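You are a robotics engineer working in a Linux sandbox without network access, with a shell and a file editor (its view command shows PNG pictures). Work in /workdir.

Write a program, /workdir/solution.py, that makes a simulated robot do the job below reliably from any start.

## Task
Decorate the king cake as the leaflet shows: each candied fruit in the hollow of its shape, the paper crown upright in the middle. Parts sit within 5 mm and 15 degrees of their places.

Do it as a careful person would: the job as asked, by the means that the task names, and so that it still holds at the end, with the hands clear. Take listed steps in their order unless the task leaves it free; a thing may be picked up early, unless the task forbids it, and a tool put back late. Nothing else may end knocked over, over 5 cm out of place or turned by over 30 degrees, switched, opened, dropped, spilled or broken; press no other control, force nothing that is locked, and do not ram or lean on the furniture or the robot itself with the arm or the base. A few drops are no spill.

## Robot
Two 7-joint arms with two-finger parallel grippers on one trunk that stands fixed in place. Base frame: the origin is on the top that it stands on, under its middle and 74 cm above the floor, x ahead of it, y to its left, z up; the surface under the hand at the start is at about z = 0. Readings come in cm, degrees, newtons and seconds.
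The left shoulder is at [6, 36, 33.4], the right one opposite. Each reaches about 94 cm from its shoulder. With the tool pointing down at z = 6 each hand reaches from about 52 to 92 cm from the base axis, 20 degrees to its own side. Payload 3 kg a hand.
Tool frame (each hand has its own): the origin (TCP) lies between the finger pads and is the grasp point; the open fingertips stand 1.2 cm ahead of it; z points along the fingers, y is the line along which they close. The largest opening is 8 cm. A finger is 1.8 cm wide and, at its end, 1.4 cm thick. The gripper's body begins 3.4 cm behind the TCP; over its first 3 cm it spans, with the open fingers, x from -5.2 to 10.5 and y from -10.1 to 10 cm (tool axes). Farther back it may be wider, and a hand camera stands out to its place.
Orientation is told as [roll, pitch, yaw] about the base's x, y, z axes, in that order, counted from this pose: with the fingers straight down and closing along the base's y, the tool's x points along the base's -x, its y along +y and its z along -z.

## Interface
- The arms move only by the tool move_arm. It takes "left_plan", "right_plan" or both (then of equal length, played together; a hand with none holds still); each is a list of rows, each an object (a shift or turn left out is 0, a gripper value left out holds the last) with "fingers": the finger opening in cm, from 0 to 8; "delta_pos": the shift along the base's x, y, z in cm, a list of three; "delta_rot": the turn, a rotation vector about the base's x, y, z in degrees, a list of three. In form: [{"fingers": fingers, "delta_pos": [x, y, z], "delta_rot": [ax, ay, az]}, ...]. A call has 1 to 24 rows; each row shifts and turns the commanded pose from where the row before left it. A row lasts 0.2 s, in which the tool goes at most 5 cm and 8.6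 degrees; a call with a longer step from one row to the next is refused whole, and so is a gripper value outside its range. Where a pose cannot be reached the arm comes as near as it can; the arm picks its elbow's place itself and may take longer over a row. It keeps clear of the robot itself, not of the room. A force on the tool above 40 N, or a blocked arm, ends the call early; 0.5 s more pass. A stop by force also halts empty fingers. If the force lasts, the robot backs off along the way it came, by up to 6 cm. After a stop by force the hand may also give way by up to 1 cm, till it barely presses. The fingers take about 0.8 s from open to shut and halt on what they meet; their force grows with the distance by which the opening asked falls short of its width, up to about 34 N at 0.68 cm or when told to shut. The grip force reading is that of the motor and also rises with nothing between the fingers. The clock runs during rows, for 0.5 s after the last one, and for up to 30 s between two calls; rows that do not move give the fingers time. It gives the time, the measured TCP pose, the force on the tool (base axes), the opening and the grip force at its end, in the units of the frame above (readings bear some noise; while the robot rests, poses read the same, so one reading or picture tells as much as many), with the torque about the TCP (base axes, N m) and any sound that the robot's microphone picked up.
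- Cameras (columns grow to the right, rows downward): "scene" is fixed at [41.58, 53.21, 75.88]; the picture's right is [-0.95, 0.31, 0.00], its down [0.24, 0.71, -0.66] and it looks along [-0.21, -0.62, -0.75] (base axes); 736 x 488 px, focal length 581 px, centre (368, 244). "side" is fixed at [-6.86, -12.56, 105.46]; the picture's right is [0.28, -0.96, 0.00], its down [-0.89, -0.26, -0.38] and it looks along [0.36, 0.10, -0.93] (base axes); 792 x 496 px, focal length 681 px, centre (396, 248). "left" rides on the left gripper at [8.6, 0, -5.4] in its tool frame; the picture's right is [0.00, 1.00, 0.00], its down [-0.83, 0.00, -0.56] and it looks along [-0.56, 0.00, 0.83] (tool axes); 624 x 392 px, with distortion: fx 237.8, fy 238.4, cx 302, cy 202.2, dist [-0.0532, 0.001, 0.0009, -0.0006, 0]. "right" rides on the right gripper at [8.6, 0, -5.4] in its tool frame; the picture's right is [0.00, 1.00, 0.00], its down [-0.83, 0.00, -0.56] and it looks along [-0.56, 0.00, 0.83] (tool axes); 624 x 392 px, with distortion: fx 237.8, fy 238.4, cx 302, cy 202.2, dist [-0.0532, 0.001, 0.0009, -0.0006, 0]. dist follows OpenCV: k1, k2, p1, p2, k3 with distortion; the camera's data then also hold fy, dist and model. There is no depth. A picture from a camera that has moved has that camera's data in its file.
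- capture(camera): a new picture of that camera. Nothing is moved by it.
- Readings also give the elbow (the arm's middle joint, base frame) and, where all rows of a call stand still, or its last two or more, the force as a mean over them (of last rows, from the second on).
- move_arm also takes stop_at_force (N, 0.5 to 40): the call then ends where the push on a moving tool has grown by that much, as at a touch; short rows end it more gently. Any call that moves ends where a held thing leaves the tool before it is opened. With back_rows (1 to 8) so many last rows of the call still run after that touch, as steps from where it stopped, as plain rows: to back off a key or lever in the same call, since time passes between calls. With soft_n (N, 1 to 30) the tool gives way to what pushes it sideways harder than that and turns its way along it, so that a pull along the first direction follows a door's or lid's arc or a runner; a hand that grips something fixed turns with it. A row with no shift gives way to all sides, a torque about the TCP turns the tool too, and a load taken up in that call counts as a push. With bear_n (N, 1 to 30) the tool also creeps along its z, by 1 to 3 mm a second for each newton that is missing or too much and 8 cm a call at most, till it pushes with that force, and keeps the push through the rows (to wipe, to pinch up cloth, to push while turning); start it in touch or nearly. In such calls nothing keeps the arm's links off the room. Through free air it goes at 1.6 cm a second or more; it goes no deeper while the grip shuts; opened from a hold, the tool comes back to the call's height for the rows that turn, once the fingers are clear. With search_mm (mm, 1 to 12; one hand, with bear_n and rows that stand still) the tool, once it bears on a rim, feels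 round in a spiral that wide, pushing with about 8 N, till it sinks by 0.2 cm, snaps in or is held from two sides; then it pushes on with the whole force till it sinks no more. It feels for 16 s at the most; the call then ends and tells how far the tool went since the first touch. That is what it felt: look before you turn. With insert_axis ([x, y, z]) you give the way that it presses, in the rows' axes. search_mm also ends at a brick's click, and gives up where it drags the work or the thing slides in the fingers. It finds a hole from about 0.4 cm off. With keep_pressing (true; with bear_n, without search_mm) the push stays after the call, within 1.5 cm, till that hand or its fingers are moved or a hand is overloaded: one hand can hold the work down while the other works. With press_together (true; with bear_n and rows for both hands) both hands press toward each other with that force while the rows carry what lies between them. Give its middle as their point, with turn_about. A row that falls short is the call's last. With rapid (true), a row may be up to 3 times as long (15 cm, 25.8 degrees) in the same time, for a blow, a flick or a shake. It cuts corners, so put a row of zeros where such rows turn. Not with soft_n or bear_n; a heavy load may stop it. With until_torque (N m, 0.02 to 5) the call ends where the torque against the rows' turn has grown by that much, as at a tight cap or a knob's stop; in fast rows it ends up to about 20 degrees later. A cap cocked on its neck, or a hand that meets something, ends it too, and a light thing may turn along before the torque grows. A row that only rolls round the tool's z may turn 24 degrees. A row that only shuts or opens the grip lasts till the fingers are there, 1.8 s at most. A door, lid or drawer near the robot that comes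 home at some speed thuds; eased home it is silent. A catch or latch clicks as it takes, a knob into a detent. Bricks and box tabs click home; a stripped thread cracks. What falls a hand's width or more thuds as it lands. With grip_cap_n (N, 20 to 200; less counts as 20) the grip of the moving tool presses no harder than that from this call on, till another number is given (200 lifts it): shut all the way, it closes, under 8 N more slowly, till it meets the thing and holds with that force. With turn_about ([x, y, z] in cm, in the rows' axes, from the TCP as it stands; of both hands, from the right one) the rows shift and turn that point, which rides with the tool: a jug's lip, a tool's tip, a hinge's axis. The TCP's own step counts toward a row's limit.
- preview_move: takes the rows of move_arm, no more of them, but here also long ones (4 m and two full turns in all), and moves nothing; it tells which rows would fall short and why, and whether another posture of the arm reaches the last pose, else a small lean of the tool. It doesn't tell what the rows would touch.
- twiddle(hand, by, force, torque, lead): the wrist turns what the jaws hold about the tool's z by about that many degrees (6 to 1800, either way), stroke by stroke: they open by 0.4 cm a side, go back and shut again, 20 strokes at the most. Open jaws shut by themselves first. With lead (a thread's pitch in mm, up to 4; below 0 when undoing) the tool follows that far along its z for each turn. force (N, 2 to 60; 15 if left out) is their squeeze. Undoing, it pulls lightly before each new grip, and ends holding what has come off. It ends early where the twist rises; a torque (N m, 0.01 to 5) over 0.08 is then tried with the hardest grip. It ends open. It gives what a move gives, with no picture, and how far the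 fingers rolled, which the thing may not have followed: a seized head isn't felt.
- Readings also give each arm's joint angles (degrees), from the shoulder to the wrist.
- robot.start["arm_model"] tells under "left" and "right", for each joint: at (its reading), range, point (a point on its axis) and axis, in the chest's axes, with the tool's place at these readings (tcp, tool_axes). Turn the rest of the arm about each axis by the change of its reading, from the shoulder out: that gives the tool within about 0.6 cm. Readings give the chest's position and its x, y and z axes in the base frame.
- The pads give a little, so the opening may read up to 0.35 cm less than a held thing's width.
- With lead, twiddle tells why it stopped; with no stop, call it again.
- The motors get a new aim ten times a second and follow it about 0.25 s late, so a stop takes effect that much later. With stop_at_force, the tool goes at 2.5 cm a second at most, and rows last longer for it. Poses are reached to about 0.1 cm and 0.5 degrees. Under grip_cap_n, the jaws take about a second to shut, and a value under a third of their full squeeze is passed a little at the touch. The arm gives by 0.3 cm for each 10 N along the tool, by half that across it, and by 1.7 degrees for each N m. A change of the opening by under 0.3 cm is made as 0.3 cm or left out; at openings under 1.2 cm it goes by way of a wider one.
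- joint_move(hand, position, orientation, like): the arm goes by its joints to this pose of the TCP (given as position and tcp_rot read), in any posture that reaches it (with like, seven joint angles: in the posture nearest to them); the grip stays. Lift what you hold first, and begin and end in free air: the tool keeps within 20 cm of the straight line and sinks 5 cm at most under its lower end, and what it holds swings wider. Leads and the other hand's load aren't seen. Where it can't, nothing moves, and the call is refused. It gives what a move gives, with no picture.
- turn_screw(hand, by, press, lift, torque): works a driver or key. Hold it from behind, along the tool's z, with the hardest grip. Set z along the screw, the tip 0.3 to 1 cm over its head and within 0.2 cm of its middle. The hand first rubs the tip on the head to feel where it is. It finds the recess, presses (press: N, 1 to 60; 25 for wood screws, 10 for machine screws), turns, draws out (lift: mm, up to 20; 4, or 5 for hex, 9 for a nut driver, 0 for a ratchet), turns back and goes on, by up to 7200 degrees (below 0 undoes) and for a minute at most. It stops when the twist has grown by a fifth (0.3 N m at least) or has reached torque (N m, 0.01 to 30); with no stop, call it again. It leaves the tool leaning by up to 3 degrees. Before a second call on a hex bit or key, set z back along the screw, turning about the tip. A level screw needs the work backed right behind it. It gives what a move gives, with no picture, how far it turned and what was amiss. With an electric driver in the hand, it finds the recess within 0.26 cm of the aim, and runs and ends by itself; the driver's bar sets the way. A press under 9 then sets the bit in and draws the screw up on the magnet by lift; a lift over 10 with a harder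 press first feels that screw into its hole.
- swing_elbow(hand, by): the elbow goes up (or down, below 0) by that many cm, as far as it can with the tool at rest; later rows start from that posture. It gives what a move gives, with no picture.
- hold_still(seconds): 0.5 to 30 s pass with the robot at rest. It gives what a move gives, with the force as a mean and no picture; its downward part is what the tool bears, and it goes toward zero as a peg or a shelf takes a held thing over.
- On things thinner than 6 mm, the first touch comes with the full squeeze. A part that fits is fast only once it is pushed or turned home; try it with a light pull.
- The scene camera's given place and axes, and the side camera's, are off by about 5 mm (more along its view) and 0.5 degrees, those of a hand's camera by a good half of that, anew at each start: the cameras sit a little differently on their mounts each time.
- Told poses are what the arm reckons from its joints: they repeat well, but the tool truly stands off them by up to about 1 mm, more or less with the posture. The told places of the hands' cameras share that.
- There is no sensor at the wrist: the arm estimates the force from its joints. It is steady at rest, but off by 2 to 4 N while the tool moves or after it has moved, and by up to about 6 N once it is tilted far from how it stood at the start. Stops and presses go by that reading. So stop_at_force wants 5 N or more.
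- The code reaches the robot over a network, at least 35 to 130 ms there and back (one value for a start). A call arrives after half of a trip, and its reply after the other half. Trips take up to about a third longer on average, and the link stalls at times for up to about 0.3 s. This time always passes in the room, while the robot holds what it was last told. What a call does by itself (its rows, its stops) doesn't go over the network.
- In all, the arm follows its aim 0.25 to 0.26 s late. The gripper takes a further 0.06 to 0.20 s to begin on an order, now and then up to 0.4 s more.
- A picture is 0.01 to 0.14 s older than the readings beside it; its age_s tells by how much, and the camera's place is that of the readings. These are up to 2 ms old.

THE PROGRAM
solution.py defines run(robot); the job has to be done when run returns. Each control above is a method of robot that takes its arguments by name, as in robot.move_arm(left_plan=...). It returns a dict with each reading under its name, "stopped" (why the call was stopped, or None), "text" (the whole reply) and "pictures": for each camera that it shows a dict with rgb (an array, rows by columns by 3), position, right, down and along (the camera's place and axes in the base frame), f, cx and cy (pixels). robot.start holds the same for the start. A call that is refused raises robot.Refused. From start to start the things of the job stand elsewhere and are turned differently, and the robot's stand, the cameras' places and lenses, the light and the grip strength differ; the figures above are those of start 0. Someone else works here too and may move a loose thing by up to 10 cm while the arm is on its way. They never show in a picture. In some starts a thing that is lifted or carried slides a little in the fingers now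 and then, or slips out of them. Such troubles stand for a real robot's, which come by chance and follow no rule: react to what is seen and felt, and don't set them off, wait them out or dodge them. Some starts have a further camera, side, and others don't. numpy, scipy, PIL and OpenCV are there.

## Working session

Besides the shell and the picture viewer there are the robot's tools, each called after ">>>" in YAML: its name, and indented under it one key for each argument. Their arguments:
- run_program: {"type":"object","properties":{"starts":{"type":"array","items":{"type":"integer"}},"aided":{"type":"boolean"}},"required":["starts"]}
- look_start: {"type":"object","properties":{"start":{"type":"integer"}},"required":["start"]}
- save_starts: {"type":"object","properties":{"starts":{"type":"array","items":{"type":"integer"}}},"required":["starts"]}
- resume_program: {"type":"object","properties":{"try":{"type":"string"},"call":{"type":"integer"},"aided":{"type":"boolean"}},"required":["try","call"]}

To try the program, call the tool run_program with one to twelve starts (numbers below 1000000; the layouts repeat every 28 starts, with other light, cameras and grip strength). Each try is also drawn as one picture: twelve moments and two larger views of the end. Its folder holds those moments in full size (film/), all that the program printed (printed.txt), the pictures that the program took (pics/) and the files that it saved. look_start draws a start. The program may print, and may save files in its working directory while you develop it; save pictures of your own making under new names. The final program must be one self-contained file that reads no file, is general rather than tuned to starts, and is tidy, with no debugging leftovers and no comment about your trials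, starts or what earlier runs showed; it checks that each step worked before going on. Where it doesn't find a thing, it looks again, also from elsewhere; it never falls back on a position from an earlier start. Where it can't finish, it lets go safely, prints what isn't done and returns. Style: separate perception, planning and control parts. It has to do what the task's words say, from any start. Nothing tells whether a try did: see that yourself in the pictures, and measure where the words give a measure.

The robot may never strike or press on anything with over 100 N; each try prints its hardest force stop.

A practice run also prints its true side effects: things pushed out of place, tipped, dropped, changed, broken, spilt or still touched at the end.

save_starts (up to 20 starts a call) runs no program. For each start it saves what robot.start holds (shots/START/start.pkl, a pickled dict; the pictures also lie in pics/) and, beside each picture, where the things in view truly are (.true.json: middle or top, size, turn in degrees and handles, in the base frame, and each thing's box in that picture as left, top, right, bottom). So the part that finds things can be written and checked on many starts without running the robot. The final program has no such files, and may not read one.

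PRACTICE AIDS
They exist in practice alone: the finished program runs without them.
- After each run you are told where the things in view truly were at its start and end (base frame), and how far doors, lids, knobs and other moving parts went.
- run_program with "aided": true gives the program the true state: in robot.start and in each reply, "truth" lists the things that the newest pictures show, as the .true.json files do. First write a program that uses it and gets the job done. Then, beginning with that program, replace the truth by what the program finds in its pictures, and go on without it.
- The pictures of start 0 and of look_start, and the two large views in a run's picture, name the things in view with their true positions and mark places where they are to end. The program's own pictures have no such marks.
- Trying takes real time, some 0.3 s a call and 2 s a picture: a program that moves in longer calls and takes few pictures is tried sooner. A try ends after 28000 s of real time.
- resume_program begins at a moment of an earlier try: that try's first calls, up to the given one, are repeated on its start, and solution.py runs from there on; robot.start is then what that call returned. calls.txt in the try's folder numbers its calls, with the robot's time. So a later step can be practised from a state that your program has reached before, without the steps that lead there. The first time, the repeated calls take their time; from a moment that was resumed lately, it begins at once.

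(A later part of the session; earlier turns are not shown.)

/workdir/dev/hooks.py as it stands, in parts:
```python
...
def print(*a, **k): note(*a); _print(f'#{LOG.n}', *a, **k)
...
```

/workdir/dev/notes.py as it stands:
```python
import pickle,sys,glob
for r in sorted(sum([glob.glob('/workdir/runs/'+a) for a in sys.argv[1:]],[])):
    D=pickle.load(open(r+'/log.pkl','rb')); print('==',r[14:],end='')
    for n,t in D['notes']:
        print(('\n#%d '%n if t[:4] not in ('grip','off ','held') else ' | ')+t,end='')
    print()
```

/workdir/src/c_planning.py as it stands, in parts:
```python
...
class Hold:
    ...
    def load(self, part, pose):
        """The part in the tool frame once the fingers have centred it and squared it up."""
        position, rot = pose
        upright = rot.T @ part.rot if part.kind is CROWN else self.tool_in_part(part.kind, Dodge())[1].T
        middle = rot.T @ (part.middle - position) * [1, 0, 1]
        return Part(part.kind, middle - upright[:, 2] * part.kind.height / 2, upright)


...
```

>>> run_program:
  starts: [56,87,68,69,70,71,72,73,74,103,76,78]
  aided: true

```text
start 56: the program ran to its end; ended at 440 s after 316 calls; force stops 0; side effects: none; picture: runs/032_start56/film.png
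truly, at the start (base frame, cm): candied orange middle [25.5, 19.3, 1.2], turned 29.0 degrees; candied cherry middle [29.9, -40.5, 1.4], turned -3.0 degrees; candied pumpkin strip middle [32.5, 14.2, 1.1], turned 21.0 degrees; candied fig middle [40.0, -31.9, 1.8], turned -13.0 degrees; candied orange middle [35.6, -39.4, 1.2], turned 33.0 degrees; candied cherry middle [36.5, 21.8, 1.4], turned 31.0 degrees; candied pumpkin strip middle [28.4, -33.9, 1.1], turned 35.0 degrees; candied fig middle [26.4, 13.0, 1.8], turned -3.0 degrees; candied orange middle [37.9, 15.2, 1.2], turned -4.0 degrees; candied cherry middle [31.1, 20.4, 1.4], turned 11.0 degrees; candied pumpkin strip middle [41.3, -38.3, 1.1], turned -11.0 degrees; candied fig middle [34.3, -32.8, 1.8], turned 28.0 degrees; paper crown middle [19.9, -57.4, 2.0], turned 5.0 degrees; leaflet middle [61.4, -4.1, 13.3], turned -94.0 degrees; king cake middle [33.7, -8.0, 2.8], turned -90.0 degrees; fruit dish middle [34.7, -36.1, 0.6], turned -78.0 degrees
truly, at the end (base frame, cm): candied orange middle [25.5, -8.0, 5.6], turned -2.0 degrees; candied cherry middle [26.7, -12.1, 5.8], turned 67.0 degrees; candied pumpkin strip middle [29.6, -0.9, 5.6], turned -60.0 degrees; candied fig middle [26.6, -3.9, 6.2], turned 32.0 degrees; candied orange middle [37.6, -0.9, 5.6], turned 60.0 degrees; candied cherry middle [33.7, 0.1, 5.8], turned 1.0 degrees; candied pumpkin strip middle [29.7, -15.0, 5.6], turned 60.0 degrees; candied fig middle [40.8, -3.8, 6.2], turned -48.0 degrees; candied orange middle [37.8, -15.1, 5.6], turned -60.0 degrees; candied cherry middle [40.8, -12.1, 5.8], turned -35.0 degrees; candied pumpkin strip middle [42.0, -8.0, 5.6], turned 1.0 degrees; candied fig middle [33.8, -16.2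, 6.2], turned 43.0 degrees; paper crown middle [33.7, -8.0, 2.4], turned 45.0 degrees; leaflet middle [57.0, 69.0, 13.3], turned -90.0 degrees; cinnamon shaker middle [34.7, 45.5, 4.1], turned -90.0 degrees; silver sieve middle [34.2, 55.0, 1.2], turned -90.0 degrees
#41 Trying again: the orange is not where it was.
#63 examined orange True 0.03 0.01
#316 The cake is decorated.
#316 pics 119 cpu 48 sim 439.8

start 87: the program ran to its end; ended at 527 s after 363 calls; force stops 0; side effects: rei cherry1 broken; picture: runs/032_start87/film.png
truly, at the start (base frame, cm): candied orange middle [19.8, 30.1, 1.2], turned 38.0 degrees; candied cherry middle [28.1, -26.6, 1.4], turned -11.0 degrees; candied pumpkin strip middle [27.5, 26.0, 1.1], turned 29.0 degrees; candied fig middle [39.2, -19.5, 1.8], turned -20.0 degrees; candied orange middle [33.8, -26.3, 1.2], turned 25.0 degrees; candied cherry middle [30.3, 34.1, 1.4], turned 40.0 degrees; candied pumpkin strip middle [27.5, -19.9, 1.1], turned 27.0 degrees; candied fig middle [21.6, 23.9, 1.8], turned 5.0 degrees; candied orange middle [32.7, 27.8, 1.2], turned 5.0 degrees; candied cherry middle [25.2, 31.9, 1.4], turned 19.0 degrees; candied pumpkin strip middle [39.7, -26.0, 1.1], turned -19.0 degrees; candied fig middle [33.5, -19.6, 1.8], turned 21.0 degrees; paper crown middle [9.2, -14.8, 2.0], turned -113.0 degrees; leaflet middle [61.4, -7.6, 13.3], turned -88.0 degrees; fruit dish middle [26.2, 29.0, 0.6], turned -70.0 degrees; cinnamon shaker middle [34.7, 55.5, 4.1], turned -90.0 degrees
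truly, at the end (base frame, cm): candied orange middle [25.6, 1.9, 5.6], turned -179.0 degrees; candied cherry middle [40.9, -2.0, 5.8], turned 48.0 degrees; candied pumpkin strip middle [29.6, 9.2, 5.6], turned -60.0 degrees; candied fig middle [26.6, 6.0, 6.2], turned 14.0 degrees; candied orange middle [37.8, 9.1, 5.6], turned 59.0 degrees; candied cherry middle [33.6, 10.2, 5.8], turned 12.0 degrees; candied pumpkin strip middle [29.6, -5.2, 5.6], turned 60.0 degrees; candied fig middle [40.8, 6.2, 6.2], turned 21.0 degrees; candied orange middle [37.9, -5.1, 5.6], turned -61.0 degrees; candied cherry middle [26.6, -2.1, 5.8], turned -4.0 degrees; candied pumpkin strip middle [42.0, 2.0, 5.6], turned 1.0 degrees; candied fig middle [33.8, -6.2, 6.2], turned 51.0 degrees; paper crown middle [33.7, 2.0, 2.4], turned -135.0 degrees; cinnamon shaker middle [34.7, 55.5, 4.1], turned -90.0 degrees; leaflet middle [57.1, 79.0, 13.3], turned -90.0 degrees; silver sieve middle [34.2, 65.0, 1.2], turned -90.0 degrees
#113 examined orange True 36.97 1.08
#254 Trying again: the cherry has slipped out of the fingers.
#333 Trying again: the left hand has lost its part.
#363 The cake is decorated.
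#363 pics 133 cpu 86 sim 526.8

start 68: the program ran to its end; ended at 348 s after 279 calls; force stops 0; side effects: none; picture: runs/032_start68/film.png
truly, at the start (base frame, cm): candied orange middle [34.5, 33.3, 1.2], turned 16.0 degrees; candied cherry middle [24.4, -26.6, 1.4], turned -14.0 degrees; candied pumpkin strip middle [40.2, 26.7, 1.1], turned 7.0 degrees; candied fig middle [35.9, -20.2, 1.8], turned -24.0 degrees; candied orange middle [30.1, -26.7, 1.2], turned 22.0 degrees; candied cherry middle [45.7, 33.1, 1.4], turned 18.0 degrees; candied pumpkin strip middle [24.2, -19.9, 1.1], turned 24.0 degrees; candied fig middle [33.9, 26.9, 1.8], turned -16.0 degrees; candied orange middle [45.6, 26.4, 1.2], turned -17.0 degrees; candied cherry middle [40.1, 33.0, 1.4], turned -3.0 degrees; candied pumpkin strip middle [36.0, -26.7, 1.1], turned -22.0 degrees; candied fig middle [30.2, -19.9, 1.8], turned 17.0 degrees; paper crown middle [50.6, -36.7, 2.0], turned 144.0 degrees; leaflet middle [62.7, 2.5, 13.3], turned -92.0 degrees; fruit dish middle [30.0, -23.3, 0.6], turned -89.0 degrees; fruit dish middle [40.1, 29.8, 0.6], turned -92.0 degrees
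truly, at the end (base frame, cm): candied orange middle [25.5, 2.0, 5.6], turned -1.0 degrees; candied cherry middle [40.7, -2.2, 5.8], turned -29.0 degrees; candied pumpkin strip middle [29.6, 9.2, 5.6], turned -60.0 degrees; candied fig middle [33.9, -6.2, 6.2], turned -24.0 degrees; candied orange middle [37.8, 9.1, 5.6], turned 61.0 degrees; candied cherry middle [26.7, -2.0, 5.8], turned -41.0 degrees; candied pumpkin strip middle [29.6, -5.1, 5.6], turned 60.0 degrees; candied fig middle [26.7, 6.1, 6.2], turned -48.0 degrees; candied orange middle [37.8, -5.1, 5.6], turned -59.0 degrees; candied cherry middle [33.8, 10.3, 5.8], turned -47.0 degrees; candied pumpkin strip middle [42.0, 2.0, 5.6], turned 0.0 degrees; candied fig middle [40.8, 6.1, 6.2], turned 48.0 degrees; paper crown middle [33.7, 2.1, 2.4], turned -165.0 degrees; cinnamon shaker middle [34.7, 55.5, 4.1], turned -90.0 degrees; leaflet middle [57.0, 79.0, 13.3], turned -90.0 degrees; silver sieve middle [34.2, 65.0, 1.2], turned -90.0 degrees
#279 The cake is decorated.
#279 pics 108 cpu 44 sim 348.4

start 69: the program ran to its end; ended at 627 s after 437 calls; force stops 0; side effects: none; picture: runs/032_start69/film.png
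truly, at the start (base frame, cm): candied orange middle [32.2, 17.1, 1.2], turned -10.0 degrees; candied cherry middle [25.9, -47.5, 1.4], turned -35.0 degrees; candied pumpkin strip middle [34.5, 8.7, 1.1], turned -18.0 degrees; candied fig middle [38.9, -45.5, 1.8], turned -44.0 degrees; candied orange middle [31.2, -49.5, 1.2], turned 1.0 degrees; candied cherry middle [42.3, 12.1, 1.4], turned -7.0 degrees; candied pumpkin strip middle [28.0, -41.1, 1.1], turned 4.0 degrees; candied fig middle [28.9, 11.5, 1.8], turned -42.0 degrees; candied orange middle [39.3, 6.1, 1.2], turned -42.0 degrees; candied cherry middle [37.2, 14.4, 1.4], turned -28.0 degrees; candied pumpkin strip middle [36.7, -51.6, 1.1], turned -43.0 degrees; candied fig middle [33.7, -43.2, 1.8], turned -3.0 degrees; paper crown middle [18.7, -67.1, 2.0], turned 46.0 degrees; leaflet middle [60.5, -22.5, 13.3], turned -89.0 degrees; fruit dish middle [32.2, -46.3, 0.6], turned -110.0 degrees; king cake middle [33.7, -18.0, 2.8], turned -90.0 degrees
truly, at the end (base frame, cm): candied orange middle [25.5, -18.0, 5.6], turned 0.0 degrees; candied cherry middle [26.6, -22.1, 5.8], turned -95.0 degrees; candied pumpkin strip middle [29.7, -10.9, 5.6], turned -60.0 degrees; candied fig middle [26.7, -13.8, 6.2], turned 1.0 degrees; candied orange middle [37.9, -10.8, 5.6], turned 60.0 degrees; candied cherry middle [40.8, -22.2, 5.8], turned -39.0 degrees; candied pumpkin strip middle [29.6, -25.2, 5.6], turned 59.0 degrees; candied fig middle [40.8, -13.9, 6.2], turned -57.0 degrees; candied orange middle [37.8, -25.2, 5.6], turned -60.0 degrees; candied cherry middle [33.8, -9.9, 5.8], turned -58.0 degrees; candied pumpkin strip middle [42.0, -18.0, 5.6], turned 0.0 degrees; candied fig middle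 [33.6, -26.2, 6.2], turned -4.0 degrees; paper crown middle [33.8, -17.9, 2.4], turned 180.0 degrees; cinnamon shaker middle [34.7, 35.5, 4.1], turned -90.0 degrees; leaflet middle [57.0, 59.0, 13.3], turned -90.0 degrees; silver sieve middle [34.2, 45.0, 1.2], turned -90.0 degrees
#85 Trying again: the cake is not where it was.
#214 Trying again: the cherry has slipped out of the fingers.
#372 Trying again: the paper crown is not where it was.
#437 The cake is decorated.
#437 pics 163 cpu 69 sim 626.9

start 70: the program ran to its end; ended at 389 s after 296 calls; force stops 0; side effects: none; picture: runs/032_start70/film.png
truly, at the start (base frame, cm): candied orange middle [32.8, 34.8, 1.2], turned -3.0 degrees; candied cherry middle [23.4, -31.0, 1.4], turned 7.0 degrees; candied pumpkin strip middle [36.0, 26.8, 1.1], turned -12.0 degrees; candied fig middle [31.8, -20.8, 1.8], turned -2.0 degrees; candied orange middle [28.8, -28.9, 1.2], turned 43.0 degrees; candied cherry middle [43.4, 31.1, 1.4], turned -1.0 degrees; candied pumpkin strip middle [20.8, -24.8, 1.1], turned 45.0 degrees; candied fig middle [30.2, 29.0, 1.8], turned -36.0 degrees; candied orange middle [41.1, 24.7, 1.2], turned -36.0 degrees; candied cherry middle [38.1, 32.8, 1.4], turned -22.0 degrees; candied pumpkin strip middle [34.2, -26.8, 1.1], turned -1.0 degrees; candied fig middle [26.4, -22.6, 1.8], turned 39.0 degrees; paper crown middle [27.3, -44.9, 2.0], turned -158.0 degrees; leaflet middle [61.4, 0.4, 13.3], turned -89.0 degrees; king cake middle [33.7, 2.0, 2.8], turned -90.0 degrees; fruit dish middle [37.0, 29.8, 0.6], turned -111.0 degrees
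truly, at the end (base frame, cm): candied orange middle [25.4, 2.0, 5.6], turned 0.0 degrees; candied cherry middle [40.7, -2.2, 5.8], turned -7.0 degrees; candied pumpkin strip middle [29.5, 9.2, 5.6], turned -60.0 degrees; candied fig middle [33.8, -6.3, 6.2], turned 12.0 degrees; candied orange middle [37.8, 9.1, 5.6], turned 60.0 degrees; candied cherry middle [26.8, -2.0, 5.8], turned -60.0 degrees; candied pumpkin strip middle [41.8, 2.0, 5.6], turned 1.0 degrees; candied fig middle [26.6, 6.1, 6.2], turned -99.0 degrees; candied orange middle [37.9, -5.0, 5.6], turned -60.0 degrees; candied cherry middle [33.6, 10.3, 5.8], turned -65.0 degrees; candied pumpkin strip middle [29.7, -5.1, 5.6], turned 60.0 degrees; candied fig middle [40.7, 6.1, 6.2], turned 84.0 degrees; paper crown middle [33.7, 1.9, 2.4], turned -121.0 degrees; cinnamon shaker middle [34.7, 55.5, 4.1], turned -90.0 degrees; silver sieve middle [34.2, 65.0, 1.2], turned -90.0 degrees; brown cap middle [25.2, 56.0, 0.8], turned 90.0 degrees
#80 Trying again: the orange is not where it was.
#96 Trying again: the cake is not where it was.
#296 The cake is decorated.
#296 pics 115 cpu 49 sim 388.9

start 71: the program ran to its end; ended at 401 s after 295 calls; force stops 0; side effects: none; picture: runs/032_start71/film.png
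truly, at the start (base frame, cm): candied orange middle [28.4, 31.0, 1.2], turned 38.0 degrees; candied cherry middle [28.1, -26.4, 1.4], turned -11.0 degrees; candied pumpkin strip middle [36.2, 27.0, 1.1], turned 29.0 degrees; candied fig middle [39.2, -19.3, 1.8], turned -21.0 degrees; candied orange middle [33.8, -26.1, 1.2], turned 25.0 degrees; candied cherry middle [38.9, 35.1, 1.4], turned 40.0 degrees; candied pumpkin strip middle [27.5, -19.6, 1.1], turned 27.0 degrees; candied fig middle [30.3, 24.9, 1.8], turned 5.0 degrees; candied orange middle [41.3, 28.8, 1.2], turned 5.0 degrees; candied cherry middle [33.8, 32.9, 1.4], turned 19.0 degrees; candied pumpkin strip middle [39.6, -25.8, 1.1], turned -19.0 degrees; candied fig middle [33.5, -19.4, 1.8], turned 20.0 degrees; paper crown middle [39.1, -38.3, 2.0], turned 76.0 degrees; leaflet middle [59.7, -0.3, 13.3], turned -92.0 degrees; fruit dish middle [33.4, -22.7, 0.6], turned -86.0 degrees; king cake middle [33.7, 2.0, 2.8], turned -90.0 degrees
truly, at the end (base frame, cm): candied orange middle [25.4, 2.0, 5.6], turned 0.0 degrees; candied cherry middle [40.8, -2.3, 5.8], turned 28.0 degrees; candied pumpkin strip middle [29.6, 9.0, 5.6], turned -60.0 degrees; candied fig middle [33.8, -6.3, 6.2], turned -5.0 degrees; candied orange middle [37.9, 9.0, 5.6], turned 66.0 degrees; candied cherry middle [26.7, -2.0, 5.8], turned -3.0 degrees; candied pumpkin strip middle [29.6, -5.2, 5.6], turned 60.0 degrees; candied fig middle [26.7, 6.0, 6.2], turned -55.0 degrees; candied orange middle [37.8, -4.9, 5.6], turned -59.0 degrees; candied cherry middle [33.6, 10.3, 5.8], turned -12.0 degrees; candied pumpkin strip middle [41.9, 2.0, 5.6], turned 0.0 degrees; candied fig middle [40.9, 6.2, 6.2],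 turned 51.0 degrees; paper crown middle [33.9, 2.1, 2.4], turned 153.0 degrees; cinnamon shaker middle [34.7, 55.5, 4.1], turned -90.0 degrees; leaflet middle [57.1, 79.0, 13.3], turned -90.0 degrees; silver sieve middle [34.2, 65.0, 1.2], turned -90.0 degrees
#69 Trying again: the cake is not where it was.
#282 Trying again: the cake is not where it was.
#295 The cake is decorated.
#295 pics 116 cpu 46 sim 401.0

start 72: the program ran to its end; ended at 384 s after 308 calls; force stops 0; side effects: none; picture: runs/032_start72/film.png
truly, at the start (base frame, cm): candied orange middle [28.7, 33.4, 1.2], turned 16.0 degrees; candied cherry middle [22.1, -28.2, 1.4], turned -12.0 degrees; candied pumpkin strip middle [34.5, 26.9, 1.1], turned 8.0 degrees; candied fig middle [33.4, -21.4, 1.8], turned -22.0 degrees; candied orange middle [27.8, -28.0, 1.2], turned 23.0 degrees; candied cherry middle [39.9, 33.4, 1.4], turned 19.0 degrees; candied pumpkin strip middle [21.7, -21.4, 1.1], turned 26.0 degrees; candied fig middle [28.2, 27.0, 1.8], turned -16.0 degrees; candied orange middle [39.9, 26.7, 1.2], turned -16.0 degrees; candied cherry middle [34.4, 33.2, 1.4], turned -2.0 degrees; candied pumpkin strip middle [33.7, -27.9, 1.1], turned -21.0 degrees; candied fig middle [27.7, -21.3, 1.8], turned 19.0 degrees; paper crown middle [35.7, -40.6, 2.0], turned 105.0 degrees; leaflet middle [60.0, 3.6, 13.3], turned -89.0 degrees; king cake middle [33.7, 2.0, 2.8], turned -90.0 degrees; fruit dish middle [34.3, 30.0, 0.6], turned -91.0 degrees
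truly, at the end (base frame, cm): candied orange middle [25.5, 2.1, 5.6], turned -1.0 degrees; candied cherry middle [40.9, -2.1, 5.8], turned 1.0 degrees; candied pumpkin strip middle [41.8, 2.1, 5.6], turned 1.0 degrees; candied fig middle [40.9, 6.1, 6.2], turned -34.0 degrees; candied orange middle [37.8, 9.1, 5.6], turned 67.0 degrees; candied cherry middle [26.6, -2.1, 5.8], turned -44.0 degrees; candied pumpkin strip middle [29.6, -5.1, 5.6], turned -119.0 degrees; candied fig middle [26.6, 6.1, 6.2], turned -47.0 degrees; candied orange middle [37.8, -5.1, 5.6], turned -60.0 degrees; candied cherry middle [33.7, 10.2, 5.8], turned -33.0 degrees; candied pumpkin strip middle [29.6, 9.2, 5.6], turned 120.0 degrees; candied fig middle [33.7, -6.3, 6.2], turned 34.0 degrees; paper crown middle [33.7, 2.0, 2.4], turned 166.0 degrees; cinnamon shaker middle [34.7, 55.5, 4.1], turned -90.0 degrees; brown cap middle [25.2, 56.0, 0.8], turned 90.0 degrees; screw ring middle [25.2, 64.5, 0.7], turned 90.0 degrees
#106 Trying again: the cake is not where it was.
#125 Trying again: the left hand has lost its part.
#166 Trying again: the cake is not where it was.
#308 The cake is decorated.
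#308 pics 121 cpu 48 sim 383.6

start 73: the program ran to its end; ended at 467 s after 348 calls; force stops 0; side effects: none; picture: runs/032_start73/film.png
truly, at the start (base frame, cm): candied orange middle [16.8, 24.7, 1.2], turned 22.0 degrees; candied cherry middle [29.6, -30.6, 1.4], turned -14.0 degrees; candied pumpkin strip middle [23.1, 18.8, 1.1], turned 13.0 degrees; candied fig middle [41.1, -24.1, 1.8], turned -24.0 degrees; candied orange middle [35.3, -30.6, 1.2], turned 22.0 degrees; candied cherry middle [27.9, 25.7, 1.4], turned 24.0 degrees; candied pumpkin strip middle [29.4, -23.9, 1.1], turned 24.0 degrees; candied fig middle [16.8, 18.3, 1.8], turned -11.0 degrees; candied orange middle [28.5, 19.1, 1.2], turned -11.0 degrees; candied cherry middle [22.4, 25.0, 1.4], turned 3.0 degrees; candied pumpkin strip middle [41.2, -30.6, 1.1], turned -22.0 degrees; candied fig middle [35.4, -23.9, 1.8], turned 17.0 degrees; paper crown middle [49.7, -41.7, 2.0], turned -176.0 degrees; leaflet middle [62.0, 1.5, 13.3], turned -88.0 degrees; fruit dish middle [35.2, -27.3, 0.6], turned -89.0 degrees; king cake middle [33.7, -3.0, 2.8], turned -90.0 degrees
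truly, at the end (base frame, cm): candied orange middle [25.6, -3.1, 5.6], turned 0.0 degrees; candied cherry middle [26.6, -7.2, 5.8], turned 1.0 degrees; candied pumpkin strip middle [29.6, 4.0, 5.6], turned -59.0 degrees; candied fig middle [33.7, -11.2, 6.2], turned 6.0 degrees; candied orange middle [37.7, 4.1, 5.6], turned 62.0 degrees; candied cherry middle [40.8, -7.1, 5.8], turned -22.0 degrees; candied pumpkin strip middle [29.6, -10.2, 5.6], turned 60.0 degrees; candied fig middle [26.5, 1.1, 6.2], turned -41.0 degrees; candied orange middle [37.8, -10.2, 5.6], turned -60.0 degrees; candied cherry middle [33.7, 5.2, 5.8], turned -43.0 degrees; candied pumpkin strip middle [41.9, -3.0, 5.6], turned 0.0 degrees; candied fig middle [40.6, 1.2, 6.2], turned 48.0 degrees; paper crown middle [33.9, -3.0, 2.4], turned -119.0 degrees; cinnamon shaker middle [34.7, 50.5, 4.1], turned -90.0 degrees; leaflet middle [57.0, 74.0, 13.3], turned -90.0 degrees; silver sieve middle [34.2, 60.0, 1.2], turned -90.0 degrees
#75 Trying again: joint_move was refused: it found no way there; nothing moved.
#85 Trying again: joint_move was refused: it found no way there; nothing moved.
#123 examined orange True 32.23 0.33
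#324 Trying again: the paper crown has slipped out of the fingers.
#348 The cake is decorated.
#348 pics 128 cpu 88 sim 466.9

start 74: the program ran to its end; ended at 746 s after 518 calls; force stops 0; side effects: none; picture: runs/032_start74/film.png
truly, at the start (base frame, cm): candied orange middle [21.6, 33.6, 1.2], turned 17.0 degrees; candied cherry middle [25.8, -21.1, 1.4], turned -25.0 degrees; candied pumpkin strip middle [27.4, 27.2, 1.1], turned 9.0 degrees; candied fig middle [38.3, -17.0, 1.8], turned -35.0 degrees; candied orange middle [31.4, -22.3, 1.2], turned 10.0 degrees; candied cherry middle [32.8, 33.7, 1.4], turned 19.0 degrees; candied pumpkin strip middle [26.9, -14.5, 1.1], turned 13.0 degrees; candied fig middle [21.1, 27.2, 1.8], turned -15.0 degrees; candied orange middle [32.9, 27.0, 1.2], turned -16.0 degrees; candied cherry middle [27.2, 33.5, 1.4], turned -2.0 degrees; candied pumpkin strip middle [37.1, -23.4, 1.1], turned -34.0 degrees; candied fig middle [32.8, -15.7, 1.8], turned 6.0 degrees; paper crown middle [24.2, -39.5, 2.0], turned -84.0 degrees; leaflet middle [57.8, -0.4, 13.3], turned -89.0 degrees; fruit dish middle [31.9, -18.9, 0.6], turned -101.0 degrees
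truly, at the end (base frame, cm): candied orange middle [20.5, 6.9, 5.6], turned 1.0 degrees; candied cherry middle [35.8, 2.8, 5.8], turned -12.0 degrees; candied pumpkin strip middle [24.7, 14.1, 5.6], turned -61.0 degrees; candied fig middle [28.8, -1.2, 6.2], turned -4.0 degrees; candied orange middle [32.9, -0.2, 5.6], turned 120.0 degrees; candied cherry middle [21.6, 2.7, 5.8], turned -43.0 degrees; candied pumpkin strip middle [37.0, 7.0, 5.6], turned 0.0 degrees; candied fig middle [21.5, 11.1, 6.2], turned 86.0 degrees; candied orange middle [32.9, 14.1, 5.6], turned -118.0 degrees; candied cherry middle [28.7, 15.1, 5.8], turned -47.0 degrees; candied pumpkin strip middle [24.7, -0.2, 5.6], turned 60.0 degrees; candied fig middle [35.8, 11.0, 6.2], turned 82.0 degrees; paper crown middle [28.7, 31.9, 2.4], turned -135.0 degrees; leaflet middle [52.0, 84.0, 13.3], turned -90.0 degrees; fruit dish middle [31.9, -18.9, 0.6], turned -101.0 degrees
#55 examined orange True 0.08 0.01
#191 Trying again: joint_move was refused: it found no way there; nothing moved.
#198 Trying again: joint_move was refused: it found no way there; nothing moved.
#203 Trying again: joint_move was refused: it found no way there; nothing moved.
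#208 Trying again: joint_move was refused: it found no way there; nothing moved.
#230 Trying again: the left hand did not get there: stopped in row 2 (left hand): the force on the tool changed by as much as was asked; the commanded pose now lies on the row's line, as far along as the tool got.
#339 examined paper crown False 17.13 0.0
#350 Trying again: the paper crown is not where it was.
#359 Trying again: the paper crown is not where it was.
#368 Trying again: the paper crown is not where it was.
#377 Trying again: the paper crown is not where it was.
#386 Trying again: the paper crown is not where it was.
#395 Trying again: the paper crown is not where it was.
#404 Trying again: the paper crown is not where it was.
#413 Trying again: the paper crown is not where it was.
#422 Trying again: the paper crown is not where it was.
#434 Trying again: the paper crown is not where it was.
#443 Trying again: the paper crown is not where it was.
#452 Trying again: the paper crown is not where it was.
#461 Trying again: the paper crown is not where it was.
#470 Trying again: the paper crown is not where it was.
#479 Trying again: the paper crown is not where it was.
#488 Trying again: the paper crown is not where it was.
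#497 Trying again: the paper crown is not where it was.
#506 Trying again: the paper crown is not where it was.
#515 Trying again: the paper crown is not where it was.
#518 Not done: 1 x paper crown.
#518 pics 216 cpu 205 sim 746.1

start 103: the program ran to its end; ended at 382 s after 298 calls; force stops 0; side effects: none; picture: runs/032_start103/film.png
truly, at the start (base frame, cm): candied orange middle [28.8, 39.1, 1.2], turned 15.0 degrees; candied cherry middle [21.4, -19.9, 1.4], turned -19.0 degrees; candied pumpkin strip middle [34.3, 32.3, 1.1], turned 6.0 degrees; candied fig middle [33.4, -14.4, 1.8], turned -28.0 degrees; candied orange middle [27.1, -20.4, 1.2], turned 17.0 degrees; candied cherry middle [40.0, 38.7, 1.4], turned 17.0 degrees; candied pumpkin strip middle [21.7, -13.2, 1.1], turned 20.0 degrees; candied fig middle [28.0, 32.7, 1.8], turned -18.0 degrees; candied orange middle [39.8, 31.9, 1.2], turned -18.0 degrees; candied cherry middle [34.4, 38.7, 1.4], turned -4.0 degrees; candied pumpkin strip middle [32.9, -20.9, 1.1], turned -27.0 degrees; candied fig middle [27.7, -13.7, 1.8], turned 13.0 degrees; paper crown middle [8.1, -21.5, 2.0], turned -23.0 degrees; leaflet middle [57.4, 6.3, 13.3], turned -92.0 degrees; fruit dish middle [34.2, 35.5, 0.6], turned -93.0 degrees; cinnamon shaker middle [29.7, 60.5, 4.1], turned -90.0 degrees
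truly, at the end (base frame, cm): candied orange middle [32.8, -0.1, 5.6], turned -60.0 degrees; candied cherry middle [35.8, 2.9, 5.8], turned 28.0 degrees; candied pumpkin strip middle [24.6, 14.0, 5.6], turned -60.0 degrees; candied fig middle [28.8, -1.3, 6.2], turned 1.0 degrees; candied orange middle [20.5, 6.9, 5.6], turned 1.0 degrees; candied cherry middle [21.7, 2.7, 5.8], turned -57.0 degrees; candied pumpkin strip middle [37.0, 7.0, 5.6], turned 1.0 degrees; candied fig middle [21.6, 10.9, 6.2], turned -47.0 degrees; candied orange middle [32.7, 14.0, 5.6], turned -120.0 degrees; candied cherry middle [28.7, 15.1, 5.8], turned -62.0 degrees; candied pumpkin strip middle [24.6, -0.1, 5.6], turned 60.0 degrees; candied fig middle [35.7, 11.1, 6.2], turned 44.0 degrees; paper crown middle [28.9, 7.0, 2.4], turned -60.0 degrees; cinnamon shaker middle [29.7, 60.5, 4.1], turned -90.0 degrees; leaflet middle [52.0, 84.0, 13.3], turned -90.0 degrees; silver sieve middle [29.2, 70.0, 1.2], turned -90.0 degrees
#298 The cake is decorated.
#298 pics 115 cpu 51 sim 382.4

start 76: the program ran to its end; ended at 363 s after 282 calls; force stops 0; side effects: none; picture: runs/032_start76/film.png
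truly, at the start (base frame, cm): candied orange middle [25.7, -7.7, 1.2], turned 43.0 degrees; candied cherry middle [24.3, -65.6, 1.4], turned -32.0 degrees; candied pumpkin strip middle [33.7, -11.0, 1.1], turned 34.0 degrees; candied fig middle [37.3, -63.1, 1.8], turned -42.0 degrees; candied orange middle [29.8, -67.5, 1.2], turned 3.0 degrees; candied cherry middle [35.7, -2.7, 1.4], turned 45.0 degrees; candied pumpkin strip middle [26.2, -59.2, 1.1], turned 6.0 degrees; candied fig middle [28.1, -13.7, 1.8], turned 10.0 degrees; candied orange middle [38.7, -8.7, 1.2], turned 10.0 degrees; candied cherry middle [30.9, -5.4, 1.4], turned 24.0 degrees; candied pumpkin strip middle [35.3, -69.3, 1.1], turned -40.0 degrees; candied fig middle [31.9, -61.1, 1.8], turned -1.0 degrees; paper crown middle [14.2, -80.8, 2.0], turned -92.0 degrees; king cake middle [33.7, -38.0, 2.8], turned -90.0 degrees; fruit dish middle [30.7, -64.2, 0.6], turned -107.0 degrees; leaflet middle [60.8, -44.3, 13.3], turned -87.0 degrees
truly, at the end (base frame, cm): candied orange middle [37.8, -30.9, 5.6], turned 61.0 degrees; candied cherry middle [26.6, -42.2, 5.8], turned 12.0 degrees; candied pumpkin strip middle [29.6, -45.1, 5.6], turned 60.0 degrees; candied fig middle [33.7, -46.2, 6.2], turned 18.0 degrees; candied orange middle [25.6, -38.1, 5.6], turned -1.0 degrees; candied cherry middle [40.8, -42.1, 5.8], turned -14.0 degrees; candied pumpkin strip middle [41.9, -38.0, 5.6], turned 0.0 degrees; candied fig middle [26.5, -34.0, 6.2], turned -20.0 degrees; candied orange middle [37.8, -45.1, 5.6], turned -59.0 degrees; candied cherry middle [33.7, -29.8, 5.8], turned 41.0 degrees; candied pumpkin strip middle [29.6, -31.0, 5.6], turned -60.0 degrees; candied fig middle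 [40.8, -33.9, 6.2], turned 46.0 degrees; paper crown middle [33.7, -38.0, 2.4], turned -45.0 degrees; leaflet middle [57.1, 39.0, 13.3], turned -90.0 degrees; brown cap middle [25.2, 16.0, 0.8], turned 90.0 degrees
#282 The cake is decorated.
#282 pics 108 cpu 42 sim 363.0

start 78: the program ran to its end; ended at 375 s after 277 calls; force stops 0; side effects: none; picture: runs/032_start78/film.png
truly, at the start (base frame, cm): candied orange middle [32.2, 32.1, 1.2], turned 12.0 degrees; candied cherry middle [22.8, -26.0, 1.4], turned -17.0 degrees; candied pumpkin strip middle [37.4, 25.1, 1.1], turned 4.0 degrees; candied fig middle [34.6, -20.1, 1.8], turned -26.0 degrees; candied orange middle [28.5, -26.4, 1.2], turned 19.0 degrees; candied cherry middle [43.3, 31.2, 1.4], turned 14.0 degrees; candied pumpkin strip middle [22.9, -19.3, 1.1], turned 22.0 degrees; candied fig middle [31.1, 25.7, 1.8], turned -20.0 degrees; candied orange middle [42.8, 24.5, 1.2], turned -21.0 degrees; candied cherry middle [37.8, 31.4, 1.4], turned -7.0 degrees; candied pumpkin strip middle [34.3, -26.6, 1.1], turned -25.0 degrees; candied fig middle [28.9, -19.6, 1.8], turned 15.0 degrees; paper crown middle [36.0, -39.8, 2.0], turned 139.0 degrees; leaflet middle [61.0, 3.3, 13.3], turned -87.0 degrees; fruit dish middle [37.5, 28.3, 0.6], turned -95.0 degrees; king cake middle [33.7, 2.0, 2.8], turned -90.0 degrees
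truly, at the end (base frame, cm): candied orange middle [25.5, 1.9, 5.6], turned -7.0 degrees; candied cherry middle [40.8, -2.1, 5.8], turned -32.0 degrees; candied pumpkin strip middle [29.6, 9.0, 5.6], turned -60.0 degrees; candied fig middle [33.7, -6.3, 6.2], turned 4.0 degrees; candied orange middle [37.8, 9.1, 5.6], turned 61.0 degrees; candied cherry middle [26.5, -2.2, 5.8], turned -45.0 degrees; candied pumpkin strip middle [29.6, -5.1, 5.6], turned 60.0 degrees; candied fig middle [26.5, 5.9, 6.2], turned -50.0 degrees; candied orange middle [37.8, -5.2, 5.6], turned -67.0 degrees; candied cherry middle [33.6, 10.1, 5.8], turned -38.0 degrees; candied pumpkin strip middle [42.0, 1.9, 5.6], turned 0.0 degrees; candied fig middle [40.7, 6.1, 6.2], turned 46.0 degrees; paper crown middle [33.8, 2.0, 2.4], turned -163.0 degrees; cinnamon shaker middle [34.7, 55.5, 4.1], turned -90.0 degrees; silver sieve middle [34.2, 65.0, 1.2], turned -90.0 degrees; leaflet middle [57.1, 79.0, 13.3], turned -90.0 degrees
#277 The cake is decorated.
#277 pics 108 cpu 40 sim 374.8
```

```bash
cd /workdir/dev && python notes.py 032_start87 032_start69 032_start74 | cut -c1-260 | head -120
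```

```text
== 032_start69
#32 cake [ 33.79 -18.03] -0.2 dishes 2 leaflet 1 edges [ 39.21 -59.97  52.03] parts 12 ['left', 'right']
#32 orange r-20 c4 [ 31.21 -49.56] | grip 1.87 8.7N | off [-0.05  0.06  0.  ] 0
#50 orange l+0 c3 [39.45  5.93] | grip 1.89 8.4N | off [-0.03  0.07  0.  ] 2
#69 orange l+10 c3 [32.32 17.08] | grip 1.87 8.5N
#85 Trying again: the cake is not where it was. | off [-0.07  0.13  0.  ] 2
#96 pumpki l+0 c1 [34.49  8.72] | grip 1.43 9.7N | off [0.03 0.   0.  ] 2
#114 pumpki r+0 c1 [ 36.59 -51.58] | grip 1.43 9.7N | off [0.06 0.   0.  ] 0
#133 pumpki r+30 c6 [ 28.03 -41.02] | grip 1.43 7.2N | off [0.04 0.   0.  ] 0
#151 fig r+10 c2 [ 38.89 -45.56] | grip 2.58 8.4N | held None | off [ 0.07 -0.35  0.  ] 0
#169 fig r+20 c3 [ 33.73 -43.24] | grip 2.58 8.5N | off [-0.38 -0.01  0.  ] 0
#187 fig r+0 c2 [28.95 11.66] | grip 2.58 8.0N | held None | off [ 0.   -0.21  0.  ] 0
#205 cherry r+30 c5 [ 25.86 -47.54] | grip 1.95 8.4N
#214 Trying again: the cherry has slipped out of the fingers.
#237 cherry l+0 c1 [42.35 12.17] | grip 1.95 7.7N | off [-0.03  0.09  0.  ] 0
#286 cherry l+0 c1 [37.16 14.47] | grip 1.95 9.2N | off [-0.09  0.    0.  ] 0
#364 paper  r+0 c11 [ 18.59 -67.21]
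#372 Trying again: the paper crown is not where it was.
#372 paper >spot r-30 c9 [ 24.36 -73.55] | grip 5.4 2.8N | off [0.05 0.03 0.  ] 0
#391 paper  l+0 c7 [33.85 12.  ] | grip 5.38 2.7N | off [0.04 0.12 0.  ] 0
#415 cherry r+30 c6 [ 14.25 -65.42] | grip 1.93 7.4N | off [0.03 0.03 0.  ] 0
#437 The cake is decorated.
#437 pics 163 cpu 69 sim 626.9
== 032_start74
#34 cake [28.74  6.93] 0.4 dishes 2 leaflet 1 edges [ 39.26 -59.93  60.07] parts 13 ['left', 'right']
#34 orange r+20 c4 [ 31.49 -22.32] | grip 1.89 6.9N
#55 examined orange True 0.08 0.01 | off [0.07 0.04 0.  ] 0
#55 orange l+10 c8 [32.87 26.89] | grip 1.89 8.2N | off [0.07 0.07 0.  ] 2
#74 orange l+42 c12 [21.59 33.49] | grip 1.89 7.9N | off [0.   0.04 0.  ] 2
#92 pumpki l+30 c8 [27.38 27.13] | grip 1.43 5.8N | off [0.07 0.03 0.  ] 0
#110 pumpki l+0 c2 [ 26.96 -14.43] | grip 1.43 6.0N | off [0.   0.07 0.  ] 0
#128 pumpki r-10 c2 [ 37.23 -23.46] | grip 1.43 6.3N | off [-0.08 -0.03  0.  ] 0
#148 fig r+0 c1 [ 38.33 -17.1 ] | grip 2.64 7.1N | off [-0.04 -0.09  0.  ] 0
#166 fig r+10 c2 [ 32.88 -15.72] | grip 2.64 7.6N | off [ 0.04 -0.27  0.  ] 0
#184 fig l+30 c14 [21.15 27.2 ]
#191 Trying again: joint_move was refused: it found no way there; nothing moved.
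#192 fig l+30 c18 [21.15 27.2 ]
#198 Trying again: joint_move was refused: it found no way there; nothing moved.
#198 fig>spot l+30 c19 [21.15 27.2 ]
#203 Trying again: joint_move was refused: it found no way there; nothing moved.
#203 fig>spot l+42 c19 [21.15 27.2 ]
#208 Trying again: joint_move was refused: it found no way there; nothing moved.
#208 fig>spot l-10 c29 [21.15 27.2 ] | grip 2.6 7.2N
#230 Trying again: the left hand did not get there: stopped in row 2 (left hand): the force on the tool changed by as much as was asked; the commanded pose now lies on the row's line, as far along as the tool got. | off [ 0.   -0.06  0.  ] 0
#238 fig r+10 c2 [ 33.74 -18.12] | grip 2.64 7.3N | off [0.   0.03 0.  ] 0
#258 cherry l+10 c3 [ 25.86 -21.16] | grip 1.95 6.1N | off [-0.03  0.04  0.  ] 0
#277 cherry l+20 c4 [32.73 33.79] | grip 1.95 7.4N | off [-0.07 -0.07  0.  ] 0
#295 cherry l+30 c6 [27.2  33.48] | grip 1.98 7.5N | off [-0.03 -0.03  0.  ] 0
#315 paper >spot r+42 c8 [ 24.24 -39.71] | grip 5.39 1.5N | held None | held None
#339 examined paper crown False 17.13 0.0 | off [ -0.11 -16.81   3.35] 0
#345 paper  l+30 c11 [28.77 31.78]
#350 Trying again: the paper crown is not where it was.
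#355 paper  l+30 c11 [28.81 31.74]
#359 Trying again: the paper crown is not where it was.
#364 paper  l+30 c11 [28.83 31.83]
#368 Trying again: the paper crown is not where it was.
#373 paper  l+30 c11 [28.72 31.77]
#377 Trying again: the paper crown is not where it was.
#382 paper  l+30 c11 [28.82 31.78]
#386 Trying again: the paper crown is not where it was.
#391 paper  l+30 c11 [28.78 31.76]
#395 Trying again: the paper crown is not where it was.
#400 paper  l+30 c11 [28.79 31.78]
#404 Trying again: the paper crown is not where it was.
#409 paper  l+30 c11 [28.76 31.78]
#413 Trying again: the paper crown is not where it was.
#418 paper  l+30 c11 [28.77 31.76]
#422 Trying again: the paper crown is not where it was.
#430 paper  l+30 c11 [28.74 31.78]
#434 Trying again: the paper crown is not where it was.
#439 paper  l+30 c11 [28.79 31.77]
#443 Trying again: the paper crown is not where it was.
#448 paper  l+30 c11 [28.71 31.75]
#452 Trying again: the paper crown is not where it was.
#457 paper  l+30 c11 [28.71 31.76]
#461 Trying again: the paper crown is not where it was.
#466 paper  l+30 c11 [28.68 31.78]
#470 Trying again: the paper crown is not where it was.
#475 paper  l+30 c11 [28.77 31.78]
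#479 Trying again: the paper crown is not where it was.
#484 paper  l+30 c11 [28.74 31.77]
#488 Trying again: the paper crown is not where it was.
#493 paper  l+30 c11 [28.77 31.78]
#497 Trying again: the paper crown is not where it was.
#502 paper  l+30 c11 [28.68 31.76]
#506 Trying again: the paper crown is not where it was.
#511 paper  l+30 c11 [28.68 31.77]
#515 Trying again: the paper crown is not where it was.
#518 Not done: 1 x paper crown.
#518 pics 216 cpu 205 sim 746.1
== 032_start87
#32 cake [33.73  2.  ] 0.3 dishes 2 leaflet 1 edges [ 39.27 -60.    52.  ] parts 13 ['left', 'right']
#32 orange r-10 c4 [ 33.89 -26.2 ] | grip 1.8 15.4N | off [0. 0. 0.] 0
#50 orange l-20 c4 [32.71 27.83] | grip 1.83 13.3N | off [-0.02  0.06  0.  ] 1
#71 fig>spot l+42 c6 [21.67 23.96] | grip 2.52 12.7N | off [-0.04  0.04  0.  ] 0
#89 orange>spot l+42E c20 [19.82 30.16] | grip 3.27 1.4N | held [ 0.18 -0.    0.26]
#113 examined orange True 36.97 1.08 | off [0.09 0.24 0.  ] 28
#113 orange r-10 c4 [ 33.81 -42.76] | grip 1.83 11.6N | held [0.09 0.   0.12] | off [0.   0.03 0.  ] 0
#131 pumpki r+0 c1 [ 39.63 -26.01] | grip 1.41 12.5N | off [0.03 0.04 0.  ] 2
#149 pumpki l+10 c2 [ 27.54 -19.8 ] | grip 1.41 12.9N | off [-0.04  0.    0.  ] 0
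#170 pumpki l+30 c6 [27.49 26.02] | grip 1.41 16.8N | off [0.03 0.01 0.  ] 0
#188 fig l+0 c1 [ 33.58 -19.52] | grip 2.52 10.2N | off [0.03 0.03 0.  ] 0
#206 fig l+0 c1 [43.69 22.04] | grip 2.52 12.2N | off [-0.06  0.09  0.  ] 0
#224 fig r+0 c1 [ 39.23 -19.49] | grip 2.49 9.4N | off [ 0.06 -0.2   0.  ] 0
#243 cherry l-10 c2 [ 28.16 -26.59] | grip 1.35 26.1N | held None
#254 Trying again: the cherry has slipped out of the fingers.
#259 cherry l+30 c5 [30.33 34.19] | grip 1.89 12.4N | off [-0.07  0.03  0.  ] 0
#279 cherry l+42 c7 [25.16 31.89] | grip 1.89 13.3N | off [-0.04  0.07  0.  ] 0
#297 cherry l-10 c2 [ 28.06 -26.45] | grip 1.5 4.0N | held [-0.1   0.   -0.14] | off [0.17 0.03 0.  ] 0
#322 paper  l+30 c15 [  9.08 -14.66] | grip 5.37 3.6N
#333 Trying again: the left hand has lost its part. | held None
#339 paper  l+30 c15 [  9.17 -14.55] | grip 5.31 1.6N | off [-0.07  0.07 -0.  ] 0
#363 The cake is decorated.
#363 pics 133 cpu 86 sim 526.8
```

```bash
cd /workdir/dev && cat > tr.py <<'EOF'
"""usage: tr.py RUN a b name : truth of the nearest thing of that name along the calls"""
import pickle,sys,numpy as np
r,a,b,name=sys.argv[1],int(sys.argv[2]),int(sys.argv[3]),sys.argv[4]
L=pickle.load(open(f'/workdir/runs/{r}/log.pkl','rb'))['log']; hand='left'
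for e in L:
    if not a<=e['n']<=b: continue
    kw=e['kw']; hand=kw.get('hand') or kw.get('camera') or ('left' if 'left_plan' in kw else 'right')
    if 'refused' in e: print(e['n'],'REFUSED',hand,np.round(kw.get('position',0),1),np.round(kw.get('like',0))); continue
    R=e['read']; p=np.array(R[hand+'_position'])
    T=sorted([t for t in e.get('truth') or [] if name in t['name']],key=lambda t:np.linalg.norm(p-t['centre']))[:1]
    rows=kw.get(hand+'_plan',[{}])
    print(e['n'],e['name'][:5],hand[0],'/'.join(e['stack'][-4:-1])[-30:],R['time_s'],*(() if e['name']=='capture' else (R[hand+'_position'],R[hand+'_tcp_rot'],'ask',rows[0].get('fingers'),'o',R[hand+'_opening'],R[hand+'_grip_force'],(R.get('stopped') or '')[:50])),[(t['centre'],t['yaw'],t.get('tilt')) for t in T])
EOF
python tr.py 032_start87 243 256 cherry; python tr.py 032_start87 297 310 cherry; echo; python tr.py 032_start69 205 222 cherry
```

```text
243 captu r f/set_down/look 351.7 [([25.2, 31.9, 1.4], 19.0, 0)]
244 joint r swing/joint_move/arrive 360.5 [49.33, -43.66, 35.98] [0.2, 0.1, -99.8] ask None o 3.39 0.1  [([28.1, -26.6, 1.4], -11.0, 0)]
245 joint l swing/joint_move/arrive 363.3 [52.37, 19.59, 27.94] [3.3, -0.3, -46.4] ask None o 3.42 0.1  [([30.3, 34.1, 1.4], 40.0, 0)]
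246 joint l swing/joint_move/arrive 365.3 [28.09, -26.57, 10.61] [0.0, -10.0, -120.1] ask None o 3.42 0.0  [([28.1, -26.6, 1.4], -11.0, 0)]
247 captu l pick_up/sight/look 365.3 [([28.1, -26.6, 1.4], -11.0, 0)]
248 move_ l move/arrive/drive 368.1 [28.17, -26.53, 5.01] [0.0, -10.1, -120.0] ask None o 3.42 0.1  [([28.1, -26.6, 1.4], -11.0, 0)]
249 captu l pick_up/sight/look 368.1 [([28.1, -26.6, 1.4], -11.0, 0)]
250 move_ l move/arrive/drive 370.1 [28.1, -26.5, 2.12] [0.0, -10.1, -120.0] ask None o 3.42 0.1  [([28.1, -26.6, 1.4], -11.0, 0)]
251 captu l carry_out/pick_up/look 370.1 [([28.1, -26.6, 1.4], -11.0, 0)]
252 move_ l f/grip_gently/set_fingers 371.6 [28.1, -26.51, 2.14] [0.0, -10.1, -120.0] ask 1.74 o 1.35 26.1 stopped in row 1 (left hand): the held thing left  [([28.1, -26.6, 1.4], -11.0, 0)]
253 move_ l move/arrive/drive 373.2 [28.06, -26.49, 10.55] [0.0, -10.1, -120.0] ask None o 1.71 0.1  [([28.1, -26.6, 1.4], -11.0, 0)]
254 captu l carry_out/pick_up/look 373.2 [([28.1, -26.6, 1.4], -11.0, 0)]
255 move_ l move/arrive/drive 374.1 [28.11, -26.53, 12.62] [0.0, -10.1, -120.0] ask None o 1.71 0.1  [([28.1, -26.6, 1.4], -11.0, 0)]
256 joint l swing/joint_move/arrive 376.4 [52.01, 19.65, 28.61] [3.1, -0.5, -46.6] ask None o 1.71 0.0  [([30.3, 34.1, 1.4], 40.0, 0)]
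297 captu l f/set_down/look 429.4 [([26.6, -2.1, 5.8], -4.0, 0)]
298 move_ l carry_out/pick_up/set_fingers 431.8 [26.8, -2.31, 11.78] [0.0, 41.8, -44.6] ask 3.4 o 3.39 0.0  [([26.6, -2.1, 5.8], -4.0, 0)]
299 joint l swing/joint_move/arrive 433.9 [28.09, -26.41, 10.56] [-0.2, -9.9, -120.1] ask None o 3.39 0.0  [([28.1, -26.6, 1.4], -11.0, 0)]
300 captu l pick_up/sight/look 433.9 [([28.1, -26.6, 1.4], -11.0, 0)]
301 move_ l move/arrive/drive 435.8 [28.18, -26.56, 4.97] [-0.2, -9.9, -120.0] ask None o 3.39 0.1  [([28.1, -26.6, 1.4], -11.0, 0)]
302 captu l pick_up/sight/look 435.8 [([28.1, -26.6, 1.4], -11.0, 0)]
303 move_ l move/arrive/drive 437.9 [28.16, -26.64, 2.15] [-0.2, -9.9, -120.0] ask None o 3.39 0.1  [([28.1, -26.6, 1.4], -11.0, 0)]
304 captu l carry_out/pick_up/look 437.9 [([28.1, -26.6, 1.4], -11.0, 0)]
305 move_ l f/grip_gently/set_fingers 439.0 [28.19, -26.63, 2.17] [-0.2, -9.9, -120.0] ask 1.74 o 1.77 0.1  [([28.1, -26.6, 1.4], -12.0, 0)]
306 move_ l f/grip_gently/set_fingers 440.2 [28.19, -26.63, 2.16] [-0.2, -9.9, -120.0] ask 3.39 o 3.39 0.1  [([28.1, -26.6, 1.4], -12.0, 0)]
307 move_ l f/grip_gently/set_fingers 441.2 [28.19, -26.63, 2.16] [-0.2, -9.9, -120.0] ask 1.59 o 1.59 0.3  [([28.2, -26.6, 1.4], -12.0, 0)]
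308 move_ l f/grip_gently/set_fingers 442.4 [28.19, -26.63, 2.16] [-0.2, -9.9, -120.0] ask 3.39 o 3.39 0.1  [([28.2, -26.6, 1.4], -12.0, 0)]
309 move_ l f/grip_gently/set_fingers 443.4 [28.19, -26.63, 2.16] [-0.2, -9.9, -120.0] ask 1.44 o 1.5 4.0  [([28.2, -26.6, 1.4], -12.0, 0)]
310 move_ l move/arrive/drive 445.0 [28.19, -26.54, 10.58] [-0.2, -9.9, -120.0] ask None o 1.5 4.7  [([28.2, -26.6, 9.8], -12.0, 0)]

205 captu r f/set_down/look 262.8 [([42.3, 12.1, 1.4], -7.0, 0)]
206 joint r swing/joint_move/arrive 269.0 [25.9, -47.61, 10.65] [0.1, 30.2, -30.0] ask None o 3.38 0.0  [([25.9, -47.5, 1.4], -35.0, 0)]
207 captu r pick_up/sight/look 269.0 [([25.9, -47.5, 1.4], -35.0, 0)]
208 move_ r move/arrive/drive 270.9 [25.99, -47.63, 5.03] [0.1, 30.2, -29.8] ask None o 3.38 0.0  [([25.9, -47.5, 1.4], -35.0, 0)]
209 captu r pick_up/sight/look 270.9 [([25.9, -47.5, 1.4], -35.0, 0)]
210 move_ r move/arrive/drive 273.5 [25.92, -47.65, 2.2] [0.1, 30.2, -29.8] ask None o 3.38 0.0  [([25.9, -47.5, 1.4], -35.0, 0)]
211 captu r carry_out/pick_up/look 273.5 [([25.9, -47.5, 1.4], -35.0, 0)]
212 move_ r f/grip_gently/set_fingers 274.6 [25.93, -47.66, 2.21] [0.1, 30.2, -29.8] ask 1.74 o 1.95 8.4  [([25.8, -47.5, 1.4], -35.0, 0)]
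213 move_ r move/arrive/drive 276.2 [25.95, -47.66, 10.64] [0.1, 30.2, -29.8] ask None o 2.1 0.3  [([25.8, -47.5, 9.8], -35.0, 0)]
214 captu r carry_out/pick_up/look 276.2 [([25.8, -47.5, 9.8], -35.0, 0)]
215 move_ r move/arrive/drive 277.1 [26.0, -47.67, 12.69] [0.1, 30.1, -29.8] ask None o 1.93 7.6  [([25.8, -47.5, 11.8], -41.0, 1)]
216 joint r swing/joint_move/arrive 278.2 [28.92, -49.31, 17.59] [0.1, 23.3, -29.8] ask None o 1.93 7.8  [([28.8, -49.2, 16.7], -41.0, 7)]
217 captu r look_at/look_from/look 278.2 [([28.8, -49.2, 16.7], -41.0, 7)]
218 joint r swing/joint_move/arrive 280.2 [43.51, -43.44, 17.58] [-0.1, 23.8, 0.1] ask None o 1.93 7.1  [([43.4, -43.4, 16.7], -12.0, 7)]
219 captu r look_at/look_from/look 280.2 [([43.4, -43.4, 16.7], -12.0, 7)]
220 joint r swing/joint_move/arrive 283.3 [14.04, -64.84, 17.86] [0.2, 8.5, -90.0] ask None o 1.93 7.6  [([14.1, -64.9, 17.0], -103.0, 22)]
221 captu r look_at/look_from/look 283.3 [([14.1, -64.9, 16.9], -102.0, 22)]
222 joint r swing/joint_move/arrive 285.4 [13.78, -59.2, 11.4] [-13.9, 25.1, -49.5] ask None o 1.93 7.3  [([13.6, -59.2, 10.5], -54.0, 13)]
```

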